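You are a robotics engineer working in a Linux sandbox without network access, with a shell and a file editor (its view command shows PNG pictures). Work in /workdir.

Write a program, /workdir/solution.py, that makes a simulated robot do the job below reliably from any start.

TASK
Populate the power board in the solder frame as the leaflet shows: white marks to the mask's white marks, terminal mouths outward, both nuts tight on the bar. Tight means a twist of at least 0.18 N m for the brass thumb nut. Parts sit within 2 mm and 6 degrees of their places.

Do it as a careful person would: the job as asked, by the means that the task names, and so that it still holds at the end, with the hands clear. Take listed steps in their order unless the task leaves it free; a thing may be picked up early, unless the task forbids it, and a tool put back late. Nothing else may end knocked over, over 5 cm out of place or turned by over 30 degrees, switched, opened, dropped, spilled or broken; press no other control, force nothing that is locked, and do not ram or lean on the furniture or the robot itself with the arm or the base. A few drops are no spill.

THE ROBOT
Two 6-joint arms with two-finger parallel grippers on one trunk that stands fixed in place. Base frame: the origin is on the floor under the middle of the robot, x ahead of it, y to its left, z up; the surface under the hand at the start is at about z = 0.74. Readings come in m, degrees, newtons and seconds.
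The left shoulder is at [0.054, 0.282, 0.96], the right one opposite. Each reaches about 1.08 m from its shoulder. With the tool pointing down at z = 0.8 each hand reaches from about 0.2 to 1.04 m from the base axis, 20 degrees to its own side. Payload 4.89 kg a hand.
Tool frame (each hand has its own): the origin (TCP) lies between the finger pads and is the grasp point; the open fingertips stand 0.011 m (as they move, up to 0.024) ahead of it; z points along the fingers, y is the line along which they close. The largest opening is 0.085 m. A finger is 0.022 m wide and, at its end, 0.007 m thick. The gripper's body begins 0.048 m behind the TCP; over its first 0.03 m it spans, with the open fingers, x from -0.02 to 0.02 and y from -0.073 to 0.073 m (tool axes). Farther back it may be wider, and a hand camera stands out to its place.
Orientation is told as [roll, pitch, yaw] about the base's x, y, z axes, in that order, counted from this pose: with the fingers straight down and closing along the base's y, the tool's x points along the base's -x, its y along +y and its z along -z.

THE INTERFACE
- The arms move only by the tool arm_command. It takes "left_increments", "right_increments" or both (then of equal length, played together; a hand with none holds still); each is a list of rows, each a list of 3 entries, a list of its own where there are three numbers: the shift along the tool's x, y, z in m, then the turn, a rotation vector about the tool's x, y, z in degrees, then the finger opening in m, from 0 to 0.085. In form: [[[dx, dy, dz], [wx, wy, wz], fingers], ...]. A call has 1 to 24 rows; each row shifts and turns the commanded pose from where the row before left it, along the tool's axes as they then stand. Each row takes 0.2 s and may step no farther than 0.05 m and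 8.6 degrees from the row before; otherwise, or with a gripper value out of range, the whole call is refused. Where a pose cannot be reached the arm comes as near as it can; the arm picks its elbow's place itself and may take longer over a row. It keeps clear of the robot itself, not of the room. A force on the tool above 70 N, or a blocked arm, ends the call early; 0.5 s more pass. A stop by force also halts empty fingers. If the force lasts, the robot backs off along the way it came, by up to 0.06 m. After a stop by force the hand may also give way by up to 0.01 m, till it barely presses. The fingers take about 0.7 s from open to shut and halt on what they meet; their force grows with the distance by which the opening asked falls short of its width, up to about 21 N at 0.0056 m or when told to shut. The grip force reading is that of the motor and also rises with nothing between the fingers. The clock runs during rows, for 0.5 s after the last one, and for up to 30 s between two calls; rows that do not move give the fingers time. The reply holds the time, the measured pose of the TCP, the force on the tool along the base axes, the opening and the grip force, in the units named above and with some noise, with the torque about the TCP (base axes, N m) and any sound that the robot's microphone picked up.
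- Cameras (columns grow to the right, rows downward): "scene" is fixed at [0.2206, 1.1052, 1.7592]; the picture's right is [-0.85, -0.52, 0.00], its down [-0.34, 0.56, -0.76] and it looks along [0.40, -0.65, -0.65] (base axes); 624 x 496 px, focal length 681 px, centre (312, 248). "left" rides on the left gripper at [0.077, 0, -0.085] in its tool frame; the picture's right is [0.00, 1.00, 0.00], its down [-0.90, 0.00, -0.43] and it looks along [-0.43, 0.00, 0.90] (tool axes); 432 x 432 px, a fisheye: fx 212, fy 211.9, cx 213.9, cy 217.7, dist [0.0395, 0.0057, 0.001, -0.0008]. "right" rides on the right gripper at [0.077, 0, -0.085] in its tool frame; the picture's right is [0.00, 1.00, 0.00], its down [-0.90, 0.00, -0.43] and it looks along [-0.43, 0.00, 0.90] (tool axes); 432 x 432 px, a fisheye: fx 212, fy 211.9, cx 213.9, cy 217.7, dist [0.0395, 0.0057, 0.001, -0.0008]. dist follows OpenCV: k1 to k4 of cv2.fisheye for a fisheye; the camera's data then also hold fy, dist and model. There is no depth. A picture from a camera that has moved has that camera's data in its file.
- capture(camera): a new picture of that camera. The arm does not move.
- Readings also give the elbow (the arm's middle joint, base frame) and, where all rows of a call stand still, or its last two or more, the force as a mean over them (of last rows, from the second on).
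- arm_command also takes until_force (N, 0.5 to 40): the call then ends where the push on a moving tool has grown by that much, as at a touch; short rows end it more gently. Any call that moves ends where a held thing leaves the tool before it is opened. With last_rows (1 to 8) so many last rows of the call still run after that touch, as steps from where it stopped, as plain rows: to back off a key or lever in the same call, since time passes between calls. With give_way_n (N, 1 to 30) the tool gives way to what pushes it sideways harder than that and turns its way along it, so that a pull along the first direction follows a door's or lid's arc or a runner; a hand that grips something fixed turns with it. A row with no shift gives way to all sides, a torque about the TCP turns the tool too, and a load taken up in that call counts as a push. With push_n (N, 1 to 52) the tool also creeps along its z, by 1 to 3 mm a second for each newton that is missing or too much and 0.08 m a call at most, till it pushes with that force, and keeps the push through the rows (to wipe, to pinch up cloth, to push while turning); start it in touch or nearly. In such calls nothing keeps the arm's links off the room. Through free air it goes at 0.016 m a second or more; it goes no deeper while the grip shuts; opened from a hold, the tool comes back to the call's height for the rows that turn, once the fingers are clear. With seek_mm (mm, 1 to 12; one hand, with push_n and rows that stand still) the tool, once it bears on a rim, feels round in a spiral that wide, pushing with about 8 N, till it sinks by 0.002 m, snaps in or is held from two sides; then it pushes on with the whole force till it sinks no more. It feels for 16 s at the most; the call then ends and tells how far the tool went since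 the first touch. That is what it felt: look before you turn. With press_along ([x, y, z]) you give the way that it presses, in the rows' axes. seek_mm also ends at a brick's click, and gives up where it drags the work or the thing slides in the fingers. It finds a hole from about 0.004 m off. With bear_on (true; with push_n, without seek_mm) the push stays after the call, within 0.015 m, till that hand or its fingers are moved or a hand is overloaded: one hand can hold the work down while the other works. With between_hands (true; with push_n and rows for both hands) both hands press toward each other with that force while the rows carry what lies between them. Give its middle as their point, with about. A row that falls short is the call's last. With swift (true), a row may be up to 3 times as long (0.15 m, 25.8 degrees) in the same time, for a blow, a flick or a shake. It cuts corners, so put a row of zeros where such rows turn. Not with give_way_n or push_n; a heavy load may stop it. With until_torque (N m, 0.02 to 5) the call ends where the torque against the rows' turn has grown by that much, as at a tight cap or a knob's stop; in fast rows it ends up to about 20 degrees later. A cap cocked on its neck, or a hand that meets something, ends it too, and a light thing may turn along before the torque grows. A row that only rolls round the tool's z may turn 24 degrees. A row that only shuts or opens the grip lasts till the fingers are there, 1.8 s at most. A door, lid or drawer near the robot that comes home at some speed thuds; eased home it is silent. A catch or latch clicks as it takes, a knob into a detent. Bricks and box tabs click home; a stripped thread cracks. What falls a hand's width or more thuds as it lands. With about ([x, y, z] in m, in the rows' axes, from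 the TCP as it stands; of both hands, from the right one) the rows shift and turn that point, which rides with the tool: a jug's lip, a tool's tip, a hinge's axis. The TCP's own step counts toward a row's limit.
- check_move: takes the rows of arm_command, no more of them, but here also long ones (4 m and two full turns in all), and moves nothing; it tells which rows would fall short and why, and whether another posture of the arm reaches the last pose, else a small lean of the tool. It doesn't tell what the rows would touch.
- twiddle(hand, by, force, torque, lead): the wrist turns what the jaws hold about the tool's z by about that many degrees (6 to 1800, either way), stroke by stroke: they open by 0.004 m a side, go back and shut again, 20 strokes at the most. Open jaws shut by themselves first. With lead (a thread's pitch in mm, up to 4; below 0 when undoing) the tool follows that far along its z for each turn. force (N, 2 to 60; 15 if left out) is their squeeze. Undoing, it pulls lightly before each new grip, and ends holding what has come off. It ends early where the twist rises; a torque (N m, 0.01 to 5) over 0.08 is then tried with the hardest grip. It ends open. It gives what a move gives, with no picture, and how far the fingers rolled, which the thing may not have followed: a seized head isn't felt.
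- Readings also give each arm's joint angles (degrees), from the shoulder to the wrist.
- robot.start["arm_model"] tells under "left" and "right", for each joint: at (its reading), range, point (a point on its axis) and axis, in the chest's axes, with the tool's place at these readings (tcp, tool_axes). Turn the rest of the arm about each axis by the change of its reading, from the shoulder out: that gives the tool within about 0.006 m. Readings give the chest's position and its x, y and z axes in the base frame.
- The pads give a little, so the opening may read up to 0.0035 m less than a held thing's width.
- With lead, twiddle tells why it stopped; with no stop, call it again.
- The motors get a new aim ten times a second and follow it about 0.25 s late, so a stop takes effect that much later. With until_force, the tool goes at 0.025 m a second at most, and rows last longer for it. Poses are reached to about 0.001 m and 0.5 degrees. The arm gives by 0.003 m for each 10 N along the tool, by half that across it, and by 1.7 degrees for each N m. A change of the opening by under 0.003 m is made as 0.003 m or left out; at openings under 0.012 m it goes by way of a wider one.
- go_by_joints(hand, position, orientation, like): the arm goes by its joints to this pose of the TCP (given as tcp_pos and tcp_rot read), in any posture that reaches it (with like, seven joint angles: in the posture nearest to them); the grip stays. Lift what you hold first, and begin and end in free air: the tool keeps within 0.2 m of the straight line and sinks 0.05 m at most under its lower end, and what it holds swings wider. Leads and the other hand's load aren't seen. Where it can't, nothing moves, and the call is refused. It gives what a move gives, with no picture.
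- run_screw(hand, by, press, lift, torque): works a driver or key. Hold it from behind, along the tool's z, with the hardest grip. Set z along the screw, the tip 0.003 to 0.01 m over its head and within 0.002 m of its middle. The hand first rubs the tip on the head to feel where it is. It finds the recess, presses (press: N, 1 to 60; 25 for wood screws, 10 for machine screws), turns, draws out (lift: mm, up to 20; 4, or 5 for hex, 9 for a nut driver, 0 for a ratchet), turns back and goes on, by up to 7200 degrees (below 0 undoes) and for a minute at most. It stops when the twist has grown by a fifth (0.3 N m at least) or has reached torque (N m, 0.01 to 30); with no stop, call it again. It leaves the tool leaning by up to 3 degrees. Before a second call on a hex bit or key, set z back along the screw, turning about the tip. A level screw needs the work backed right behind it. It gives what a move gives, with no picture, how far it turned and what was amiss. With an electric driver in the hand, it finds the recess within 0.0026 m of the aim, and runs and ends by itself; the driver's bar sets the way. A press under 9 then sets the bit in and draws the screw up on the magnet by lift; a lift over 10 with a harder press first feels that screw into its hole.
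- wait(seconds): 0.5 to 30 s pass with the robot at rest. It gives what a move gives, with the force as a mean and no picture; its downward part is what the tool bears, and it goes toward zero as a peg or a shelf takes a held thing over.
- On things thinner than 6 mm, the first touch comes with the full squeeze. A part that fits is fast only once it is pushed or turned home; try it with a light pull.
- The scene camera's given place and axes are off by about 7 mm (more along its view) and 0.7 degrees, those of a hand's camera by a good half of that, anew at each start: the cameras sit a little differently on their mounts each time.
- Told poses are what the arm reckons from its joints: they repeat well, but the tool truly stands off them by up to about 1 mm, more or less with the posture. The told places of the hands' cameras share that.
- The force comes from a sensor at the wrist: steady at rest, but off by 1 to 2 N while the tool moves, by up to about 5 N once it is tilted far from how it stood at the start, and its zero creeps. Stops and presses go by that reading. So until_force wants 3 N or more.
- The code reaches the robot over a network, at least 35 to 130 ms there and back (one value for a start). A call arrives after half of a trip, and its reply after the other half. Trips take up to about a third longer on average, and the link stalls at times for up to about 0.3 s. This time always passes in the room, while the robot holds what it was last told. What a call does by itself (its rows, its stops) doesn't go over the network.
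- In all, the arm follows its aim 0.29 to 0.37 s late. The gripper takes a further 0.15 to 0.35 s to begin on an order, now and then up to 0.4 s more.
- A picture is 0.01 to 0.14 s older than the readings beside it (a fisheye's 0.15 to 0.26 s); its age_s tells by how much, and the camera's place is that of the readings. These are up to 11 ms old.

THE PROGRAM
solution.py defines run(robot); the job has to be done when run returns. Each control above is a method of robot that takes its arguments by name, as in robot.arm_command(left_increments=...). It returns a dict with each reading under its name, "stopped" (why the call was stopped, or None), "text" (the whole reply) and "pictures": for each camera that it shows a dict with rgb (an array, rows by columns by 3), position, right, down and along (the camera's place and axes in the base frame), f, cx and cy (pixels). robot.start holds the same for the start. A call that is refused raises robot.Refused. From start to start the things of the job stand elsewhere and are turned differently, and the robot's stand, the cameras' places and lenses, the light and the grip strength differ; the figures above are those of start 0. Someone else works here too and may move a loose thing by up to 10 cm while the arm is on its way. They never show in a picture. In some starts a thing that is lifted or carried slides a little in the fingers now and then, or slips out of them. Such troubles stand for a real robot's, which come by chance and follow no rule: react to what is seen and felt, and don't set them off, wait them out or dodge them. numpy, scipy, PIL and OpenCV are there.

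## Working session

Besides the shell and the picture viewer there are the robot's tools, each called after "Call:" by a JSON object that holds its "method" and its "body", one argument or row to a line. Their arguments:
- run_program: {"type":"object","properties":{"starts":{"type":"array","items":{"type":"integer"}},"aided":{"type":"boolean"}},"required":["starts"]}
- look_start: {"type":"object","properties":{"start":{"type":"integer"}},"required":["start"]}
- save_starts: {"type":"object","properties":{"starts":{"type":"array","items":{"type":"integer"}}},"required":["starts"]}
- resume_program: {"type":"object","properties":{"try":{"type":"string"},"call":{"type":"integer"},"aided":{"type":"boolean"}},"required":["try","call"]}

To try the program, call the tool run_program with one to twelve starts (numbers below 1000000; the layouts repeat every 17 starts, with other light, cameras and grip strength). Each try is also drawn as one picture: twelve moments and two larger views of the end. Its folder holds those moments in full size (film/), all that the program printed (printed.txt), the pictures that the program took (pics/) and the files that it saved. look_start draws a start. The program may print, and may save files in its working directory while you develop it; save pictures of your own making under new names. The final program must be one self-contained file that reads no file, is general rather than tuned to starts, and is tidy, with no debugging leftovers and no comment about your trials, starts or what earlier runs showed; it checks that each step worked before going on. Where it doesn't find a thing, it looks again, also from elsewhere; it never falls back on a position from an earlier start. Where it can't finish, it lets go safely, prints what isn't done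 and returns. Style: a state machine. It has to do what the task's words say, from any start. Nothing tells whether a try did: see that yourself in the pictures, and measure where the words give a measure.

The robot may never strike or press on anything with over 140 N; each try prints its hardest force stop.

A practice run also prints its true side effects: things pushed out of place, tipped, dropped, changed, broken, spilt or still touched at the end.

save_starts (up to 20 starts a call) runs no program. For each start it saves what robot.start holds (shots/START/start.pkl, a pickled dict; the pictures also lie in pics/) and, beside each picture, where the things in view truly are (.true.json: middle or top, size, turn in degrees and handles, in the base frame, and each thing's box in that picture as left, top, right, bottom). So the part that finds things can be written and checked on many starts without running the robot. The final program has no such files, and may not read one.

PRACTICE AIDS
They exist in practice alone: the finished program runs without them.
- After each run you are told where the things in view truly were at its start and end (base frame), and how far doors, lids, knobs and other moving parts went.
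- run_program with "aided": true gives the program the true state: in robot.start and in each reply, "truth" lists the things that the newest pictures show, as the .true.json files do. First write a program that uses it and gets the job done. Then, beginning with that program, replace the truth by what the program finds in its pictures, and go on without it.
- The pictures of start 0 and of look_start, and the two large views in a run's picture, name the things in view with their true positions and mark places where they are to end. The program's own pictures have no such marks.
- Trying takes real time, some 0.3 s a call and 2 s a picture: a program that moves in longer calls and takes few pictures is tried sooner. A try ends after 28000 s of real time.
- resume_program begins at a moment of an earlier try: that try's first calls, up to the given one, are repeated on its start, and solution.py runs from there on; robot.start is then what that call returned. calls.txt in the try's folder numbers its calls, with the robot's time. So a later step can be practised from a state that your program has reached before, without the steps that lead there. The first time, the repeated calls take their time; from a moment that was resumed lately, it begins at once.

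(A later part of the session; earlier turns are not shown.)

```bash
cd /workdir; cat src/i_job.py
```

```text
# ---------------------------------------------------------------- the job, as a state machine

SNUG, TIGHT = 0.12, 0.26
HOME = 2.3 * MM
MOST_TRIES, MOST_SURVEYS = 14, 8


class Step:
    """One thing to put in: the leaflet's step that it belongs to, its kind and its pose in the frame."""

    def __init__(self, stage, kind, at, height, yaw=0):
        self.stage, self.kind = stage, kind
        self.seat = flat(at[0] * MM, at[1] * MM, height, yaw)
        self.tries = 0

    def goals(self, frame):
        return [frame.T @ self.seat @ turn(Z, yaw) for yaw in self.kind.alike]


def leaflet_steps():
    steps = [Step(2, BOARD, (0, 0), LEDGE * MM), Step(3, MASK, (0, 0), PLATE_TOP * MM)]
    steps += [Step(stage, kind, at, BOARD_TOP * MM - kind.bottom, yaw) for stage, kind, at, yaw in WINDOWS]
    steps += [Step(8, BAR, (0, POSTS[0][1]), SHOULDER * MM)]
    return steps + [Step(9, NUT, at, BAR_TOP * MM + THREAD - NUT.bottom) for at in POSTS]


def overlap(thing, T, kind, margin):
    """Does a thing, seen from above, reach into the outline of another kind at pose T?"""
    other = Thing(kind, T)
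    return any(a.distance(point) < margin for a, b in ((thing, other), (other, thing))
               for point in [b.at, *put(b.T, b.kind.corners[::max(len(b.kind.corners) // 24, 1)])])


class Job:
    """Each state is a method that does one thing, checks it and names the next state."""

    def __init__(self, robot):
        self.world = World()
        self.arms = {side: Arm(robot, side, self.world) for side in SIDES}
        for side, arm in self.arms.items():
            arm.partner = self.arms[other_side(side)]
        self.todo = leaflet_steps()
        self.state, self.surveys, self.setbacks, self.refusals = "calibrate", 0, 0, 0
        self.thing = self.arm = self.grip = self.goal = self.spot = self.station = self.passing = self.release = None
        self.aside, self.passes, self.presses, self.stroke, self.turns = False, 0, 0, None, 0

    def run(self):
        while self.state != "done":
            try:
                self.state = getattr(self, self.state)()
            except (Setback, self.arms["left"].robot.Refused) as trouble:
                print(f"Setback in state {self.state}: {trouble}")
                self.setbacks += 1
                self.state = ("done" if self.setbacks > 45 else "finish" if self.setbacks > 40
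                              else "find_dropped" if isinstance(trouble, Dropped) else "recover")

    @property
    def step(self):
        return self.todo[0]

    def goals(self):
        """The poses that the thing at hand is on its way to."""
        return [self.spot] if self.spot is not None else self.step.goals(self.world.frame)

    def use(self, arm):
        arm.partner.park()
        self.arm = arm
        return arm

    def pictures(self, target, distance, count, sides=SIDES, facing=0 * Z):
        """Views of a point from several sides, by the arm that is better placed for it."""
        offers = [(*choose_gazes(self.world, side, target, distance, count, facing), self.arms[side]) for side in sides]
        tools, _, arm = max(offers, key=lambda offer: offer[1] + 0.5 * (offer[2] is self.arm))
        arm.partner.park()
        arm.opening, views = WIDEST, []
        for T in tools[::-1] if posture(arm.side, arm.T)["roll"] > 0 else tools:
            arm.travel(T, LOW)
            views.append(arm.look())
        self.arm = self.arm if self.arm and self.arm.held else arm
        return views

    def overview(self, shifted=0.0):
        views = []
        for arm, columns in zip(self.arms.values(), ((0.4, 0.62, 0.18), (-0.26, -0.48, -0.04))):
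            self.use(arm).opening = WIDEST
            for x, tilt, row in ((0.73, 0, columns), (1.0, 12, sorted(columns, key=abs))):
                for y in row:
                    arm.travel(within_reach(arm.side, gaze(np.array([x, y + shifted, TABLE]), 0, tilt, 0.27), 0.01))
                    views.append(arm.look())
        return views

    # ---- finding out where things are

    def calibrate(self):
        """Find the frame, and on it how each camera truly sits on its hand."""
        self.surveys += 1
        views = self.overview(0.03 * (self.surveys - 1))
        self.world.map_table(views)
        T, score = match_flat(FRAME, chart(views, PLATE_TOP * MM, FRAME.colour))
        for arm in list(self.arms.values())[::-1]:
            far = views_of(T[:3, 3], [view for view in views if view.arm is arm])
            close = self.pictures(T[:3, 3] + 0.15 * (arm.rest[1, 3] - T[1, 3]) * Y, 0.17, 6, [arm.side])
            share, T, mount = fit_mount(T, close + far)
            if score < 0.25 or share < 0.58:
                return "calibrate" if self.surveys < 3 else "finish"
            arm.mount, arm.blur = mount, 2
            views += close
            for view in views:
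                view.mount(view.arm.mount)
        self.world.things = [Thing(FRAME, orient(FRAME, T, close)[0], FINE)]
        self.world.map_table(views)
        self.take_stock(views)
        return "choose"

    def take_stock(self, views):
        world = self.world
        world.things = [thing for thing in world.things if thing.kind is FRAME or thing.seat is not None]
        for kind in (FOAM, BAR, MASK, BOARD):
            if not world.all(kind):
                world.find_large(kind, views, HEIGHTS if self.step.kind is kind and self.step.tries else (0.0,))
        world.find_parts(views, world.frame.at, 2.0)
        if self.step.kind in PARTS and all(thing.kind is not self.step.kind for thing in world.loose_parts()):
            world.suspect(self.step.kind, views, world.frame.at, 2.0)
        self.station = choose_station(world)

    def survey(self):
        """Look over the whole table again, from other places."""
        self.surveys += 1
        if self.surveys > MOST_SURVEYS:
            return "finish"
        views = self.overview(0.05 * (self.surveys % 3 - 1))
        views += self.pictures(self.world.frame.at, 0.17, 3)
        self.find_frame_in(views)
        self.take_stock(views)
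        return "choose"

    def find_frame_in(self, views):
        world = self.world
        if world.fit_frame(views_of(world.frame.at, views), True):
            return True
        masked = any(mask.seat is not None for mask in world.all(MASK))
        kind = MASK if masked else FRAME
        T, score = match_flat(kind, chart(views, (MASK_TOP if masked else PLATE_TOP) * MM, kind.colour))
        was = world.frame.T
        world.move_frame(min(level(T, 0.0) @ FRAME.turns, key=lambda turned: angle_between(turned, was)))
        if score > 0.15 and world.fit_frame(views_of(world.frame.at, views), True):
            return True
        world.move_frame(was)
        return False

    def find_frame(self):
        """The frame is not where it was: look for it with a free hand."""
        busy = [arm for arm in self.arms.values() if arm.held]
        sides = [busy[0].partner.side] if busy else SIDES
        self.step.tries += 1
        if self.find_frame_in(self.pictures(self.world.frame.at, 0.2, 3, sides)) and self.step.tries < MOST_TRIES:
            return "carry" if busy else "choose"
        return "set_down" if busy else "survey"

    def choose(self):
        """Choose the thing for the leaflet's next step."""
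        self.aside, self.spot = False, None
        if not self.todo or self.step.tries >= MOST_TRIES:
            return "finish"
        self.step.tries += 1
        kind, loose = self.step.kind, [thing for thing in self.world.things if thing.seat is None]
        needed = sum(step.kind is kind for step in self.todo)
        fitting = sorted((thing for thing in loose if thing.kind is kind), key=lambda thing: -thing.merit)[:needed]
        unsure = [thing for thing in loose if thing.kind in PARTS and thing.doubt > FINE
                  and thing.kind.shades[0] == kind.shades[0]]
        if not fitting + unsure:
            return "survey"
        if self.step.tries % 4 == 0:
            fitting = fitting[::-1]
        self.thing = (fitting + sorted(unsure, key=lambda thing: thing.merit))[0]
        return "look"

    def look(self):
        """Close-ups of the thing and of what lies around it."""
        world, thing = self.world, self.thing
        if thing.kind in LARGE:
            views = self.pictures(thing.at, 0.18, 3)
            if world.fit_loose(thing, views) < 0.5:
                world.find_large(thing.kind, views, HEIGHTS)
                return "choose"
            thing.T, thing.doubt = orient(thing.kind, thing.T, views, 0.2)[0], FINE
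            world.renew(views, thing.at, thing.kind.radius + 0.02)
            return "plan"
        views = self.pictures(thing.at, 0.145, 4)
        if (world.in_window(thing) or thing.at[2] > TABLE + BAR_TOP * MM) and world.fit_sunk(thing, views, True):
            return "plan"
        world.things.remove(thing)
        world.renew(views, thing.at, 0.06)
        found = [other for other in world.loose_parts() if other.distance(thing.at) < 0.012 and other.doubt == FINE
                 and other.kind is thing.kind and world.fit_part(other, views)]
        if not found:
            return "choose"
        thing = self.thing = min(found, key=lambda other: other.distance(thing.at))
        for end in (1, -1):
            if thing.sureness < 0.45:
                views += self.pictures(thing.at, 0.13, 2, facing=end * thing.T[:3, 2 - (abs(thing.T[2, 2]) > 0.9)])
                world.fit_part(thing, views[-5:])
                thing.T, thing.sureness = orient(thing.kind, thing.T, world.unhidden(views, thing.at, thing))
        if thing.sureness < 0.45 and world.tray_of(thing):
            standing = max(thing.T @ thing.kind.turns, key=lambda T: T[2, 2] + 0.1 * T[:3, 0] @ thing.T[:3, 0])
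            thing.T = orient(thing.kind, standing, world.unhidden(views, thing.at, thing), 0.3)[0]
        return "plan" if self.aside or thing.kind is self.step.kind else "choose"

    # ---- moving a thing

    def plan(self):
        """Choose a hand and a grip; first clear away what is in the way, or move the thing to a better place."""
        world, thing = self.world, self.thing
        self.spot, self.passes, self.presses = None, 0, 0
        goals = [] if self.aside else self.goals()
        others = [other for other in world.loose_parts() if other is not thing]
        for nut in world.all(NUT) if goals and thing.kind is NUT else ():
            if apart(nut.T, goals[0]) < THREAD + 3 * MM:
                self.thing = nut
                return "take_nut"
        blockers = [other for other in others if goals and overlap(other, goals[0], thing.kind, 0.004)
                    or thing.kind in LARGE and overlap(other, thing.T, thing.kind, -0.002)]
        station = self.station if thing.kind in PARTS else None
        plan = None
        if not blockers:
            plan = goals and plan_carry(world, thing, grips_for(thing), goals, station)
            if not plan or plan[0] < 0.3:
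                self.spot, plan = plan_shift(world, thing, grips_for(thing), goals, station) or (None, plan)
            if not plan and thing.kind in PARTS:
                shifts = (plan_shift(world, thing, grips, [], None) for grips in last_resorts(thing))
                self.spot, plan = next(filter(None, shifts), (None, None))
        if not plan:
            near = sorted((other for other in others if thing.distance(other.at) < 0.045),
                          key=lambda other: thing.distance(other.at))
            if self.aside or not blockers + near:
                return "choose"
            self.thing, self.aside = (blockers + near)[self.step.tries // 3 % len(blockers or near)], True
            return "look"
        self.use(self.arms[plan[1]])
        self.grip = plan[2]
        return "pick"

    def pick(self):
        """Come over the thing, make sure that it is still there, take it and lift it."""
        arm, thing, width = self.arm, self.thing, self.grip.widths[0]
        relief, goal = Relief(self.world, thing.at, thing), thing.T @ self.grip.tools
        plays = np.array([0.012, 0.009, 0.007, PICK_PLAY]) + 2 * self.grip.rake
        play = next((play for play in plays if relief.room(goal, gripper_points(width, play))[0] > MM), plays[-1])
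        arm.opening = float(min(width + play, WIDEST))
        arm.travel(within_reach(arm.side, goal[0] @ shift(0, 0, -0.04)))
        if not self.world.in_window(thing) and not self.world.confirm(thing, arm.look()):
            return "look_again"
        goal = thing.T @ self.grip.tools[0]
        arm.follow([within_reach(arm.side, goal @ shift(0, 0, -0.028))])
        if arm.feel(goal) > 3 * MM or not arm.shut(thing, width):
            arm.fingers(width + play)
            arm.back_off(0.035)
            return "look_again"
        return "draw_out" if self.world.tray_of(thing) else "lift"

    def draw_out(self):
        """Draw a part's leads out of the foam with a steady pull, while the other hand holds the tray down."""
        arm, holder = self.arm, self.arm.partner
        pin = plan_pin(self.world, holder.side, self.thing, arm.T, arm.width)
        if pin is None:
            return "lift"
        (tool, lever), idle, pulls = pin, arm.force[2], [0.0]
        holder.opening = 0.0
        holder.travel(holder.lifted(tool @ shift(0, 0, -0.08)), still=0)
        holder.follow([tool @ shift(0, 0, -0.025)])
        holder.feel(tool @ shift(0, 0, 0.004))
        try:
            holder.send([], still=5, push_n=min(17 / lever, 48), press_along=(-holder.T[2, :3]).tolist(), bear_on=True)
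            while len(pulls) < 40 and (len(pulls) < 4 or max(pulls[-3:]) > 4.5):
                step = np.clip((11 + 0.2 * len(pulls) - pulls[-1]) * 0.3, -1, 2.5) * MM
                arm.send([raised(arm.aim, step)], still=14 if pulls[-1] > 4.5 else 3)
                pulls.append(idle - arm.force[2])
        finally:
            holder.back_off(0.08)
            holder.aim = holder.T
            holder.park()
        if max(pulls[-3:]) > 4.5:
            arm.let_go()
        arm.rise()
        return "inspect" if arm.held else "look_again"

    def lift(self):
        self.arm.rise()
        share, _ = self.arm.fit_grip([self.arm.look()], marks=self.spot is None)
        return "carry" if share > 0.55 else "inspect"

    def look_again(self):
        self.step.tries += 1
        return "look" if self.step.tries < MOST_TRIES else "finish"

    def carry(self):
        """Decide from how the thing sits in the fingers: put it down with this grip, or pass it to the other hand."""
        arm, goals = self.use(self.arm), self.goals()
        held, relief = Grips([inv(arm.grip)], [arm.width], [1.0]), Relief(self.world, goals[0][:3, 3], self.thing)
        value, which = rate_place(arm.side, goals, held, relief, -0.3 * MM if self.spot is None else -3 * MM, 0.0)
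        self.passing = None
        if self.thing.kind in PARTS and self.spot is None and self.passes < 3 and value[0] < (-0.9 if self.passes else -0.4):
< truncated lines 305-306 >
...eros(1), grips,
                                 rate_place(arm.partner.side, goals, grips, relief)[0], self.station)
            if pair and pair[0] > value[0] + 0.8:
                self.passing = (grips[[pair[2]]], pair[3])
                return "hand_over"
        if value[0] < NO_WAY / 2:
            return "set_down"
        self.goal = inv(self.world.frame.T) @ goals[which[0]]
        return "put_in" if self.spot is None else "put_aside"

    def inspect(self):
        """Hold the thing before the other hand's camera to see how it sits in the fingers."""
        arm, other = self.arm, self.arm.partner
        views = [arm.look()]
        middle = arm.grip[:3, 3]
        for side, roll in ((1, 90), (-1, 90), (1, -90), (-1, -90)) if self.thing.kind in PARTS else ():
            lens = shift(middle) @ axes(Z * side, unit(Y * side - 0.2 * Z)) @ turn(Z, roll) @ shift(0, 0.017, -0.15)
            lens[:3, :3] = Rotation.from_matrix(lens[:3, :3]).as_matrix()
            tools = [shift(-middle), shift(-middle) @ lens @ inv(pose(LENS_AXES, LENS))]
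            T = meeting(*(tools if arm.side == "left" else tools[::-1]), self.station)
            if T is not None and grippers_clear((inv(tools[0]) @ tools[1])[None], arm.width, 0.076)[0]:
                arm.travel(T @ tools[0])
                views, other.opening = [arm.look()], WIDEST
                other.travel(T @ tools[1] @ shift(0, 0, -0.08), still=0)
                other.follow([T @ tools[1]], still=2)
                views.append(other.look())
                other.back_off(0.08)
                break
        share, _ = arm.fit_grip(views, wide=True, marks=self.spot is None)
        other.park()
        return "carry" if share > 0.5 else "set_down"

    def hand_over(self):
        """Pass the thing to the other hand, which takes it as it has to go in."""
        giver, taker, thing = self.arm, self.arm.partner, self.thing
        (grip, T), self.passes = self.passing, self.passes + 1
        planned, width = giver.grip, grip.widths[0]
        giver.travel(T @ inv(planned))
        views = [giver.look()]
        taker.opening = float(width + 8 * MM)
        taker.travel(T @ grip.tools[0] @ shift(0, 0, -0.1), still=0)
        taker.follow([T @ grip.tools[0] @ shift(0, 0, -0.04)], still=2)
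        share, offset = giver.fit_grip(views + [taker.look()])
        goal = shift(offset) @ thing.T @ grip.tools[0]
        clear = grippers_clear((inv(giver.T) @ thing.T @ grip.tools[0] @ shift(0, 0, -1.5 * MM))[None], giver.width, width)
        if share < 0.5 or not clear[0] and outline_gap(thing.kind, planned, giver.grip) > 1.5 * MM \
                or angle_between(planned, giver.grip) > 20:
            taker.back_off(0.07)
            taker.park()
            return "inspect" if share < 0.5 else "carry"
        taker.follow([goal @ shift(0, 0, -0.025)])
        short = taker.feel(goal, 3.5)
        thing.T = shift(offset) @ thing.T
        if short > 3 * MM or not taker.shut(thing, width):
            taker.fingers(width + 8 * MM)
            taker.back_off(0.1)
            taker.park()
            return "inspect"
        giver.let_go(8 * MM)
        self.arm = taker
        giver.back_off(0.04)
        share, _ = taker.fit_grip([taker.look(), giver.look()])
        giver.back_off(0.06)
        giver.park()
        return "carry" if share > 0.5 else "inspect"

    def put_in(self):
        """Look at the frame and the grip once more from above the place, then lower the thing and feel it home."""
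        world, arm, thing = self.world, self.arm, self.thing
        was, grip = world.frame.T @ self.goal @ inv(arm.grip), arm.grip
        arm.travel(arm.lifted(was))
        view = arm.look()
        if arm.fit_grip([view])[0] < 0.5 or outline_gap(thing.kind, grip, arm.grip) > 2.5 * MM:
            self.presses += 1
            return "inspect" if self.presses < 5 else "set_down"
        if thing.kind not in (BOARD, MASK) and not world.fit_frame([view]):
            return "find_frame"
        goal = world.frame.T @ self.goal @ inv(arm.grip)
        if apart(goal, was) > 4 * MM or angle_between(goal, was) > 15:
            return "carry"
        arm.follow([arm.lifted(goal, SAFE - 0.006)])
        if self.seat(goal):
            self.release = (arm, inv(world.frame.T) @ arm.T)
            arm.let_go()
            arm.rise()
            if thing.kind is NUT:
                thing.T = world.frame.T @ self.goal
            return "take_nut" if thing.kind is NUT else "check"
        arm.rise()
        self.presses += 1
        return "set_down" if self.presses > 3 else "find_frame" if thing.kind in LARGE else "inspect"

    def seat(self, goal):
        """Lower the held thing until it bears, and feel for the way in if it bears too high."""
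        arm = self.arm

        def height():
            return arm.T[2, 3] - goal[2, 3]

        down, highest = (-arm.T[2, :3]).tolist(), 0.032 if self.thing.kind in LARGE else 0.016
        arm.feel(raised(goal, -1.5 * MM))
        if height() > 0.016:
            arm.follow([raised(goal, height() + 3 * MM)], still=3)
            arm.feel(raised(goal, -1.5 * MM))
        if HOME < height() < 0.016:
            arm.feel(raised(goal, -1.5 * MM), 8.0)
        if HOME < height() < 6 * MM and self.thing.kind.borders:
            axis, start = shift(self.thing.at), arm.aim
            for yaw in (6, 12, -6, -12, 18, -18):
                arm.follow([raised(axis @ turn(Z, yaw) @ inv(axis) @ start, 0.5 * MM)])
                arm.feel(raised(arm.aim, goal[2, 3] - arm.aim[2, 3] - 1.5 * MM))
                if height() < HOME:
                    break
        while HOME < height() < highest:
            highest = height() - 3 * MM
            arm.send([], still=3, push_n=8, seek_mm=3, press_along=down)
        return -6 * MM < height() < HOME

    def check(self):
        """See that the thing sits in its place, right way round."""
        world, thing, kind = self.world, self.thing, self.thing.kind
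        marked = (world.frame.T @ self.goal)[:3, :3] @ (-X if kind.borders else -Y if kind is TERMINAL else 0 * Z)
        for close in (True,) if marked.any() else (False, True):
            views = self.pictures(thing.at + 0.004 * Z, 0.135, 3, facing=marked) if close else [self.arm.look()]
            off = world.misplacement(thing, self.goal, views)
            limit = 20 if kind is NUT else 2.8 if kind.borders and self.presses < 3 else 4.5
            if off and off[0] < (2.6 if kind in LARGE else 1.8) * MM and off[1] < limit \
                    and (close or thing.sureness > 0.3):
                thing.seat, thing.doubt = self.goal, SEATED
                world.move_frame(world.frame.T)
                self.todo.pop(0)
                return "choose"
        self.presses += 1
        if off and kind.borders and off[0] < 1.8 * MM and off[1] < 30 and self.presses < 6:
            return "straighten"
        return "look_again"

    def straighten(self):
        """Take a round part again where it was let go, and turn it in its window until mark meets mark."""
        world, thing = self.world, self.thing
        arm, tool = self.use(self.release[0]), world.frame.T @ self.release[1]
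        arm.opening = float(arm.width + 4 * MM)
        arm.travel(arm.lifted(raised(tool, 0.03)))
        arm.feel(tool)
        if arm.shut(thing, arm.width):
            axis, yaw = shift(thing.at), yaw_of(world.frame.T @ self.goal @ inv(thing.T))
            arm.follow([axis @ turn(Z, yaw * k / 4) @ inv(axis) @ arm.aim for k in (1, 2, 3, 4)], still=2)
        arm.let_go()
        arm.rise()
        return "check"

    def put_aside(self):
        """Put the thing down on a free spot."""
        arm = self.use(self.arm)
        arm.travel(arm.lifted(self.spot @ inv(arm.grip)))
        arm.fit_grip([arm.look()], marks=False)
        goal = self.spot @ inv(arm.grip)
        arm.follow([arm.lifted(goal, SAFE - 0.006)])
        if all(arm.feel(raised(goal, -2 * MM), force) > (10 + 8 * self.refusals) * MM for force in (3.0, 5.0)):
            self.refusals += 1
            arm.rise()
            self.world.things.append(Thing(self.thing.kind, self.spot))
            raise Setback("the spot is not free")
        self.thing.doubt, self.refusals = ROUGH, 0
        arm.let_go(7 * MM)
        arm.back_off(0.03)
        return "choose" if self.aside else "look_again"

    def set_down(self):
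        """With no way to go on with this grip, find a spot and a way to lie at which the thing can be left."""
        arm, thing, kind = self.arm, self.thing, self.thing.kind
        held, best = Grips([inv(arm.grip)], [arm.width], [1.0]), []
        lies = [rest @ half for rest in kind.rests for half in (HALF_TURNS if kind in PARTS else HALF_TURNS[:1])]
        for lie in [rest @ turn(Z, yaw) for rest in lies for yaw in range(0, 180, 15 if kind.round else 180)]:
            tool = lie @ inv(arm.grip)
            sunk = put(lie, kind.corners)[:, 2].min() - put(tool, np.vstack(gripper_pieces(arm.width)))[:, 2].min()
            best.append((-tool[2, 2] - 60 * max(sunk + MM, 0), lie))
        lie = max(best, key=lambda item: item[0])[1]
        poses, values = resting_spots(self.world, kind, shift(self.station) @ lie, [thing])
        values = values + best_reach(arm.side, poses, held, np.zeros(1))
        spots = poses[np.argsort(-values)[:60]]
        if not len(spots) or values.max() < NO_WAY / 2:
            raise Setback("there is no free spot")
        room = [Relief(self.world, T[:3, 3], thing).room(raised(T, 0.004)[None] @ held.tools,
                                                       gripper_points(arm.width, 0.007))[0] for T in spots[::6]]
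        self.spot = spots[::6][np.argmax(np.minimum(room, 0.004))]
        return "put_aside"

    # ---- the nuts

    def take_nut(self):
        """Bring the fingers round the nut on its stud, with the hand that can turn it farthest at a stroke."""
        world, nut = self.world, self.thing
        stroke, arm = max(((plan_stroke(world, side, nut), arm) for side, arm in self.arms.items()),
                          key=lambda offer: len(offer[0]) + 4 * (offer[1] is self.arm))
        if len(stroke) < 7:
            return "finish"
        self.use(arm).opening = NUT_OPENING
        arm.travel(within_reach(arm.side, raised(stroke[0], 0.03)))
        was = nut.at.copy()
        if not world.confirm(nut, arm.look()):
            return "look_again"
        self.stroke, self.turns = shift((nut.at - was) * [1, 1, 0]) @ stroke, 0
        self.goal = raised(self.step.seat, -THREAD)
        arm.follow([raised(self.stroke[0], 0.015)])
        if arm.feel(self.stroke[0]) > 3 * MM:
            raise Setback("the fingers do not go round the nut")
        return "run_down"

    def shut_on_nut(self):
        self.arm.fingers(0.0)
        if not 0.021 < self.arm.gap < 0.028:
            self.arm.fingers(NUT_OPENING)
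            raise Setback("the nut is not between the fingers")

    def sinkings(self):
        """How far the nut goes down its thread up to each pose of a stroke."""
        return np.minimum(np.arange(len(self.stroke)) / 36 * PITCH, max(self.thing.at[2] - TABLE - self.goal[2, 3], 0))

    def turn_back(self):
        """With open fingers, go back to the beginning of the stroke, as much lower as the nut has sunk."""
        k = int(np.argmin([angle_between(T, self.arm.T) for T in self.stroke]))
        sunk = self.sinkings()[k]
        self.thing.T, self.stroke = raised(self.thing.T, -sunk), raised(self.stroke, -sunk)
        self.turns += k / 36
        self.arm.spin(self.stroke[k::-1])

    def run_down(self):
        """Turn the nut on by one stroke, or until the twist rises."""
        if self.turns > 12:
            self.arm.rise()
            return "look_again"
        self.shut_on_nut()
        way = [raised(T, -sink - min(sink, 0.4 * MM)) for T, sink in zip(self.stroke, self.sinkings())]
        snug = self.arm.spin(way, until_torque=SNUG)
        self.arm.fingers(NUT_OPENING)
        self.turn_back()
        return "tighten" if snug or self.turns > THREAD / PITCH + 0.3 else "run_down"

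    def tighten(self):
        """Turn on over two corners of the nut in small steps, and read the twist at rest after each."""
        arm, axis = self.arm, shift(self.thing.at)
        readings = [arm.torque_about(self.thing.at)]
        self.shut_on_nut()
        for angle in np.linspace(0, 60, 10)[1:]:
            arm.follow([axis @ turn(Z, -angle) @ inv(axis) @ self.stroke[0]], still=1)
            readings.append(arm.torque_about(self.thing.at))
        arm.fingers(NUT_OPENING)
        readings.append(arm.torque_about(self.thing.at))
        twists = np.sort(readings - np.linspace(readings[0], readings[-1], len(readings)))
        if twists[-1] >= (TIGHT if self.turns < 9 else TIGHT - 0.06) and twists[-2] > SNUG:
            arm.rise()
            return "check"
        self.turn_back()
        return "run_down"

    # ---- when something goes wrong, and the end

    def find_dropped(self):
        """Look below the hand for what has slipped out of it."""
        world, arm, thing = self.world, self.arm, self.thing
        for each in self.arms.values():
            each.held = None
        self.part_hands()
        arm.rise()
        world.things.remove(thing)
        below = np.r_[thing.at[:2], TABLE]
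        views = self.pictures(below, 0.22, 3)
        known = list(world.things)
        if thing.kind in LARGE:
            world.find_large(thing.kind, views, HEIGHTS)
            return "choose"
        world.find_parts(views, below, 0.25)
        if all(other in known or other.kind is not thing.kind for other in world.things):
            world.suspect(thing.kind, views, below, 0.25)
        found = [other for other in world.things if other not in known and other.kind is thing.kind]
        self.thing, self.aside = (found + [thing])[0], False
        return "look_again" if found else "survey"

    def part_hands(self):
        left, right = self.arms.values()
        if apart(left.T, right.T) < 0.2:
            for arm in (left, right):
                if not arm.held:
                    arm.fingers(min(arm.gap + 0.008, WIDEST))
                    arm.back_off(0.08)

    def recover(self):
        """After a move that ended early: get clear, and take up the step again."""
        self.step.tries += 1
        self.part_hands()
        self.arm.rise()
        if self.arm.held:
            return "carry" if self.step.tries < MOST_TRIES else "set_down"
        return "choose" if self.world.things else "calibrate"

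    def finish(self):
        if self.arm and self.arm.held and self.setbacks <= 40:
            self.todo[0].tries, self.aside = MOST_TRIES, True
            return "set_down"
        for arm in self.arms.values():
            arm.park()
        for step in self.todo:
            print(f"Not done: step {step.stage}, the {step.kind.name}.")
        return "done"


def run(robot):
    Job(robot).run()
```

```bash
cd /workdir; cat src/f_world.py
```

```text
# ---------------------------------------------------------------- what is known of the table

ROUGH, FINE, SEATED = 4 * MM, 0.8 * MM, 0.2 * MM
FARTHEST = 1.1
HEIGHTS = (0.0, 0.012, 0.024, 0.036, 0.048)
LARGE = {FRAME: 1, BOARD: 1, MASK: 1, BAR: 1, FOAM: 2}


class Thing:
    """One thing on the table; doubt is how far off its pose may be, seat its pose in the frame once it is put in."""

    def __init__(self, kind, T, doubt=ROUGH):
        self.kind, self.T, self.doubt = kind, T, doubt
        self.seat, self.merit, self.sureness = None, 1.0, 0.0

    @property
    def at(self):
        return self.T[:3, 3]

    def bodies(self):
        return [put(self.T, solid) for solid in self.kind.solids]

    def distance(self, point):
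        """How far its outline, seen from above, is from a point (below 0 inside)."""
        rim = put(self.T, self.kind.corners)[:, :2].astype(np.float32)
        return -cv2.pointPolygonTest(rim[hull_order(rim)], tuple(np.float64(point[:2])), True)


def level(T, height):
    return flat(T[0, 3], T[1, 3], TABLE + height, yaw_of(T))


def views_of(point, views, count=4):
    """The nearest views that show this point."""
    shown = [view for view in views if view.clear(view.project(np.array([point])))[0]
             and unit(point - view.eye) @ view.T[:3, 2] > 0.6]
    return sorted(shown, key=lambda view: np.linalg.norm(view.eye - point))[:count]


def fit_mount(T, views):
    """From one camera's views of the frame near T: the share of edges that agree, its pose, the camera's correction."""
    def fit(start):
        x, share = fit_outline(views, FRAME.edges, lambda x, k: start @ twist(x),
                               [0.005, 0.005, 0.0002, 0.001, 0.001, 0.03] + [0.004] * 3 + [0.01] * 3,
                               (12, 8, 5, 3, 2, 1.5), lambda x: twist(x[6:]))
        return share, level(start @ twist(x), 0.0), twist(x[6:])

    fits = [fit(start) for start in T @ FRAME.turns]
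    for way in range(0, 360, 60):
        if max(share for share, _, _ in fits) < 0.72:
            fits += [fit(shift(0.008 * around(float(way))) @ start) for start in T @ FRAME.turns]
    return max(fits, key=lambda item: item[0])


class World:
    def __init__(self):
        self.things = []
        self.table = np.ones(CHART_SHAPE, bool)
        self.leaflet = shift(9, 0, 0)

    def all(self, kind):
        return [thing for thing in self.things if thing.kind is kind]

    def loose_parts(self):
        return [thing for thing in self.things if thing.kind in PARTS and thing.seat is None]

    @property
    def frame(self):
        return self.all(FRAME)[0]

    def fit_frame(self, views, rough=False):
        """Refit the frame, by its mask once that is in, and carry along what sits in it; False if it is not there."""
        guide = next((mask for mask in self.all(MASK) if mask.seat is not None), self.frame)
        seat = np.eye(4) if guide.seat is None else guide.seat
        guide.T = level(guide.T, seat[2, 3])
        if self.fit_large(guide, views, rough) < 0.5:
            return False
        self.move_frame(guide.T @ inv(seat))
        return True

    def move_frame(self, T):
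        self.frame.T = T
        for thing in self.things:
            if thing.seat is not None:
                thing.T = T @ thing.seat

    def heights(self, things):
        """A chart of the height of these things' tops."""
        image = np.zeros(CHART_SHAPE, np.float32)
        for body in sorted((body for thing in things for body in thing.bodies()), key=lambda body: body[:, 2].max()):
            paint(image, np.eye(4), body, float(body[:, 2].max() - TABLE))
        return image

    def ground(self):
        """A chart of the height of the plates that a part may lie on."""
        image = self.heights([thing for thing in self.things if thing.kind in LARGE])
        return cv2.morphologyEx(np.minimum(image, MASK_TOP * MM), cv2.MORPH_OPEN, disc(0.006))

    def leaflet_room(self, points):
        """How far points are from the leaning leaflet."""
        p = put(inv(self.leaflet), points)
        return np.maximum.reduce([abs(p[..., 0]) - LEAFLET_WIDTH * MM / 2, p[..., 2] - LEAFLET_HEIGHT * MM,
                                  p[..., 2] * LEAFLET_RUN / LEAFLET_HEIGHT - p[..., 1]])

    def unhidden(self, views, point, skip=None):
        """The views, with all that may stand between the camera and a small thing at this point marked as blocked."""
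        walls = []
        for thing in self.things:
            if thing is not skip and thing.distance(point) < 0.07:
                for body in thing.bodies():
                    planes = ConvexHull(body).equations
                    walls.append((body, planes[np.argmax(planes @ [*point, 1])]))
        return [view.without([body for body, wall in walls if wall @ [*view.eye, 1] < 0]) for view in views]

    def uncovered(self, views, large):
        """The views, with all that stands higher than a large thing's plate marked as blocked."""
        plate = TABLE if large.kind is FRAME else large.bodies()[0][:, 2].max()
        bodies = [body for thing in self.things if thing is not large and large.distance(thing.at) < 0.05
                  for body in thing.bodies() if body[:, 2].max() > plate]
        return [view.without(bodies) for view in views]

    def map_table(self, views):
        """Find the foot of the leaflet, and the cells of the chart that are table top in front of it."""
        bare = cv2.morphologyEx((chart(views, 0.0, "table") > 0).astype(np.uint8), cv2.MORPH_OPEN, disc(0.002))
        _, labels, stats, _ = cv2.connectedComponentsWithStats(cv2.morphologyEx(bare, cv2.MORPH_CLOSE, disc(0.006)))
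        top = labels == 1 + np.argmax(stats[1:, cv2.CC_STAT_AREA])
        self.table = cv2.fillConvexPoly(np.zeros_like(bare), cv2.convexHull(cv2.findNonZero(bare * top)), 1)
        white = np.where(self.table, chart(views, 0.0, "white"), -1).astype(np.float32)
        T, score = match_shape(white, [slab(LEAFLET_WIDTH, 24, 0, 1, (0, 12)) * MM],
                               [slab(LEAFLET_WIDTH + 50, 36, 0, 1, (0, 6)) * MM], np.arange(-130, -49, 2))
        if score > 0.25:
            self.leaflet = T
        self.table = (self.table > 0) & (self.leaflet_room(chart_points(0.0)) > 0.002)

    def fit_large(self, thing, views, rough=False):
        """Fit a large thing that lies level; returns the share of its edges that agree."""
        views = self.uncovered(views, thing)
        play, reaches_px = (0.005, (8, 5, 3, 2, 1.5)) if rough else (0.002, (4, 3, 2, 1.5))
        T, share = refine(thing.kind, thing.T, views, (play, play, 0.0005), (0.003, 0.003, 0.03), reaches_px)
        if share >= 0.5:
            thing.T = T
        return share

    def fit_leaning(self, thing, views, play, lean, reaches_px):
        """A pose of a large thing that is free to lean, and the share of its edges that agree. The bar won't roll."""
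        spread = [play] * 3 + [0.003 if thing.kind is BAR else lean, lean, lean]
        x, share = fit_outline(self.uncovered(views, thing), thing.kind.edges, lambda x, k: thing.T @ twist(x),
                               spread, reaches_px)
        return thing.T @ twist(x), share

    def fit_loose(self, thing, views):
        """Fit a large thing that may have come to lie on something; returns the share of its edges that agree."""
        share = self.fit_large(thing, views, True)
        T, free_share = self.fit_leaning(thing, views, 0.006, 0.08, (12, 8, 5, 3, 2, 1.5))
        if free_share > max(share + 0.08, 0.5):
            thing.T, share = T, free_share
        return share

    def in_window(self, thing):
        """Does a part reach down into the mask?"""
        return thing.kind in PARTS and put(thing.T, np.vstack(thing.kind.solids))[:, 2].min() < TABLE + 16 * MM and any(
            mask.seat is not None and mask.distance(thing.at) < -0.008 for mask in self.all(MASK))

    def tray_of(self, thing):
        """The foam tray that a part's leads may stick in, or None."""
        tips = np.vstack([put(T, thing.kind.tips) for T in thing.T @ thing.kind.turns])
        tips = tips[tips[:, 2] > TABLE + 3 * MM]
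        return next((tray for tray in self.all(FOAM) if inside(tray.bodies()[0], tips, 1.5 * MM).any()), None)

    def outline_views(self, views, thing):
        """The views, with all that may hide a part's outline marked as blocked."""
        views, sunk = self.unhidden(views, thing.at, thing), put(thing.T, np.vstack(thing.kind.solids))
        sunk[:, 2] = np.minimum(sunk[:, 2], TABLE + (MASK_TOP - 1) * MM)
        return [view.without([sunk], 0) for view in views] if self.in_window(thing) else views

    def confirm(self, thing, view):
        """Is the thing still where it was seen? Its place is set right by this one view."""
        views = self.uncovered([view], thing) if thing.kind in LARGE else self.unhidden([view], thing.at, thing)
        T, share = refine(thing.kind, thing.T, views, (MM, MM, 0.3 * MM), (0.005, 0.005, 0.02))
        looks = 0.1 if thing.kind in LARGE else likeness(thing.kind, T, views)[0]
        if share + 0.2 * looks < 0.52 or looks < 0.05 or outline_gap(thing.kind, T, thing.T) > 3.5 * MM:
            return False
        thing.T = T
        return True

    def fit_sunk(self, thing, views, askew=False):
        """Fit a part that stands in a window or on a post, or may hang there askew; False if it is not there."""
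        kind, outlines = thing.kind, self.outline_views(views, thing)
        T, share = refine(kind, thing.T, outlines, (0.3 * MM, 0.3 * MM, 2 * MM), 0.02, (6, 4, 3, 2, 1.5))
        leans = [(0, 0)] + [(12, way) for way in range(0, 360, 60)]
        for lift, (lean, way) in product((3, 7) if askew and share < 0.6 else (), leans):
            start = nudged(thing.T, np.r_[0, 0, lift * MM, np.radians(lean) * around(float(way))])
            other, more = refine(kind, start, outlines, 2 * MM, 0.1)
            T, share = (other, more - 0.12) if more - 0.12 > share else (T, share)
        if share < (0.45 if len(views) == 1 else 0.37) or likeness(kind, T, outlines).mean() < 0:
            return False
        views, trust = self.unhidden(views, thing.at, thing), 0.3 * (kind is TERMINAL and not askew)
        thing.T, thing.sureness = (T, 9.0) if kind is NUT else orient(kind, T, views, trust)
        return True

    def misplacement(self, thing, seat, views):
        """How far (m) the views show the thing beside or above this pose in the frame, and by how many degrees
        turned; None if they don't show it there."""
        kind = thing.kind
        thing.T = self.frame.T @ seat
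        self.fit_frame(views)
        goal = thing.T = self.frame.T @ seat
        if kind in LARGE:
            T, share = self.fit_leaning(thing, views, 1.5 * MM, 0.02, (6, 4, 3, 2, 1.5))
            if share < 0.35:
                return None
            thing.T, thing.sureness = T, 9.0
        elif not self.fit_sunk(thing, views):
            return None
        off = put(thing.T, kind.solids[0]) - put(goal, kind.solids[0]) if kind in LARGE else [thing.at - goal[:3, 3]]
        return (max(np.linalg.norm(np.mean(off, 0)[:2]), np.max(off, 0)[2] - MM),
                min(angle_between(thing.T @ turn(Z, yaw), goal) for yaw in kind.alike))

    def find_large(self, kind, views, heights=(0.0,)):
        """Look for the things of a large kind on the whole table, lying at about one of these heights."""
        self.things = [thing for thing in self.things if thing.kind is not kind]
        charts = [np.where(self.table, chart(views, height + kind.solids[0][:, 2].max() - kind.bottom, kind.colour), -1)
                  .astype(np.float32) for height in heights]
        fit = self.fit_loose if len(heights) > 1 else partial(self.fit_large, rough=True)
        for _ in range(LARGE[kind]):
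            rivals = []
            for height, evidence in zip(heights, charts):
                T, score = match_flat(kind, evidence)
                near = views_of(T[:3, 3], views) or views
                for half in kind.turns if score >= 0.25 else ():
                    thing = Thing(kind, raised(T, height) @ half)
                    rivals.append((fit(thing, near) - 0.05 * (height > 0), thing, near))
            if rivals:
                _, thing, near = max(rivals, key=lambda rival: rival[0])
                thing.T = orient(kind, thing.T, near)[0]
                self.things.append(thing)
                paint(charts[0], thing.T, kind.corners, -1.0)

    def fit_part(self, thing, views):
        """Refit a part where it was last seen; False if the pictures do not all show it there."""
        views = self.outline_views(views_of(thing.at, views, 5), thing)
        if not views:
            return True
        T, share = refine(thing.kind, thing.T, views, thing.doubt + MM, 60 * thing.doubt, (3, 2, 1.5))
        looks = likeness(thing.kind, T, views).min()
        if share + 0.2 * looks < 0.57 or looks < 0.15:
            return False
        thing.T = T
        return True

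    def identify(self, colour, point, views, doubt):
        """The part of this colour that best explains what shows near a point, or None."""
        views = views_of(point, views)
        if len(views) < 2:
            return None
        views_at = partial(self.unhidden, views)
        ground = self.ground()
        floor, ground = (float(image[chart_cells(point)]) for image in (ground, cv2.dilate(ground, disc(0.016))))
        fits = [(*locate_part(kind, views_at, point, floor, ground), kind) for kind in PARTS
                if kind.shades[0] == colour or kind in (PURPLE, TERMINAL, NUT) and colour == "black"]
        T, merit, kind = max(fits, key=lambda fit: fit[1])
        taken = [body for thing in self.things if thing.distance(T[:3, 3]) < 0 and (thing.kind in LARGE or thing.doubt < ROUGH)
                 for body in thing.bodies()]
        if merit < (1.0 if doubt == FINE else 0.92) or any(inside(body, T[None, :3, 3], MM)[0] for body in taken):
            return None
        thing = Thing(kind, T, doubt)
        thing.merit = merit
        thing.T, thing.sureness = orient(kind, T, views_at(thing.at))
        return thing

    def spots(self, views, colour, centre, radius, faintest=0.43):
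        """The middles of the patches within the radius that have this colour and no known cause."""
        ground = self.ground() + 0.008
        points = chart_points(ground)
        area = (np.linalg.norm(points[..., :2] - centre[:2], axis=2) < radius) & (points[..., 0] < FARTHEST)
        known = [body for thing in self.things if thing.distance(centre) < radius + 0.05
                 for body, shade in zip(thing.bodies(), thing.kind.shades)
                 if thing.kind in PARTS or set(shade.split()) & set(colour.split())]
        evidence = chart([view.without(known, 3) for view in views], ground, colour, 0.55 if radius > 0.5 else 0.3)
        area &= cv2.erode(self.table.astype(np.uint8), disc(0.01)) > 0
        patches = cv2.morphologyEx(((evidence > 0) & area).astype(np.float32), cv2.MORPH_CLOSE, disc(0.002))
        smooth = cv2.GaussianBlur(patches, (0, 0), 2.8)
        peaks = (smooth > faintest) & (smooth >= cv2.dilate(smooth, disc(0.014)))
        return points[peaks][np.argsort(-smooth[peaks])]

    def find_parts(self, views, centre, radius, close=0.0):
        """Add the parts that show within the radius and are not known yet; the views are close-ups up to close."""
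        for colour in dict.fromkeys(kind.colour for kind in (FILM, PURPLE, TRANSFORMER, NUT, CHOKE, BIG, TERMINAL)):
            tried = []
            for point in self.spots(views, colour, centre, radius):
                if (all(thing.distance(point) > 0.004 for thing in self.things if thing.kind in PARTS)
                        and all(np.linalg.norm(point - other) > 0.012 for other in tried)):
                    tried.append(point)
                    doubt = FINE if np.linalg.norm((point - centre)[:2]) < close else ROUGH
                    thing = self.identify(colour.split()[0], point, views, doubt)
                    self.things += [thing] if thing else []

    def suspect(self, kind, views, centre, radius):
        """Take the plainest patches of a kind's colour that nothing explains for such parts, until a closer look."""
        for point in self.spots(views, kind.colour, centre, radius, 0.3)[:3]:
            if all(thing.distance(point) > 0.004 for thing in self.things if thing.kind in PARTS):
                self.things.append(Thing(kind, shift(point)))
                self.things[-1].merit = 0.5

    def renew(self, views, centre, close):
        """Bring the loose parts near a point up to date from close-ups of it."""
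        for thing in self.loose_parts():
            if np.linalg.norm((thing.at - centre)[:2]) < close and not (thing.doubt == FINE and self.fit_part(thing, views)):
                self.things.remove(thing)
        self.find_parts(views, centre, close + 0.07, close + 0.01)


class Relief:
    """For each height near a place: how far each spot is from the things that stand that high."""

    STEP, HALF, FAR = 0.5 * MM, 320, 12 * MM

    def __init__(self, world, centre, skip=None):
        self.world, self.corner = world, centre[:2] - self.HALF * self.STEP
        blocks = sorted(((body[:, 2].max() + thing.doubt + MM, body, thing.doubt) for thing in world.things
                         if thing is not skip and thing.distance(centre) < 0.17 for body in thing.bodies()),
                        key=lambda item: -item[0])
        layers = [np.full((2 * self.HALF,) * 2, self.FAR, np.float16)]
        for _, body, doubt in blocks:
            cells = ((body[:, :2] - self.corner) / self.STEP)[:, ::-1]
            free = np.ones(layers[0].shape, np.uint8)
            cv2.fillPoly(free, [np.round(cells[hull_order(cells)] * 8).astype(np.int32)], 0, shift=3)
            room = cv2.distanceTransform(free, cv2.DIST_L2, 5) * self.STEP - doubt
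            layers.append(np.minimum(layers[-1], np.minimum(room, self.FAR).astype(np.float16)))
        self.layers = np.array(layers + [-layers[0]])
        self.depths = -np.array([top for top, _, _ in blocks] + [TABLE + 0.8 * MM])

    def room(self, tools, points):
        """For a stack of tool poses, the least room beside these points of the tool."""
        p = points.astype(np.float32) @ tools[:, :3, :3].transpose(0, 2, 1).astype(np.float32)
        p += tools[:, None, :3, 3]
        cells = np.clip((p[..., :2] - self.corner) / self.STEP + 0.5, 0, 2 * self.HALF - 1).astype(np.int32)
        room = self.layers[np.searchsorted(self.depths, -p[..., 2]), cells[..., 0], cells[..., 1]].min(1)
        return np.minimum(room, self.world.leaflet_room(p[:, ::3]).min(1) - 0.008)
```

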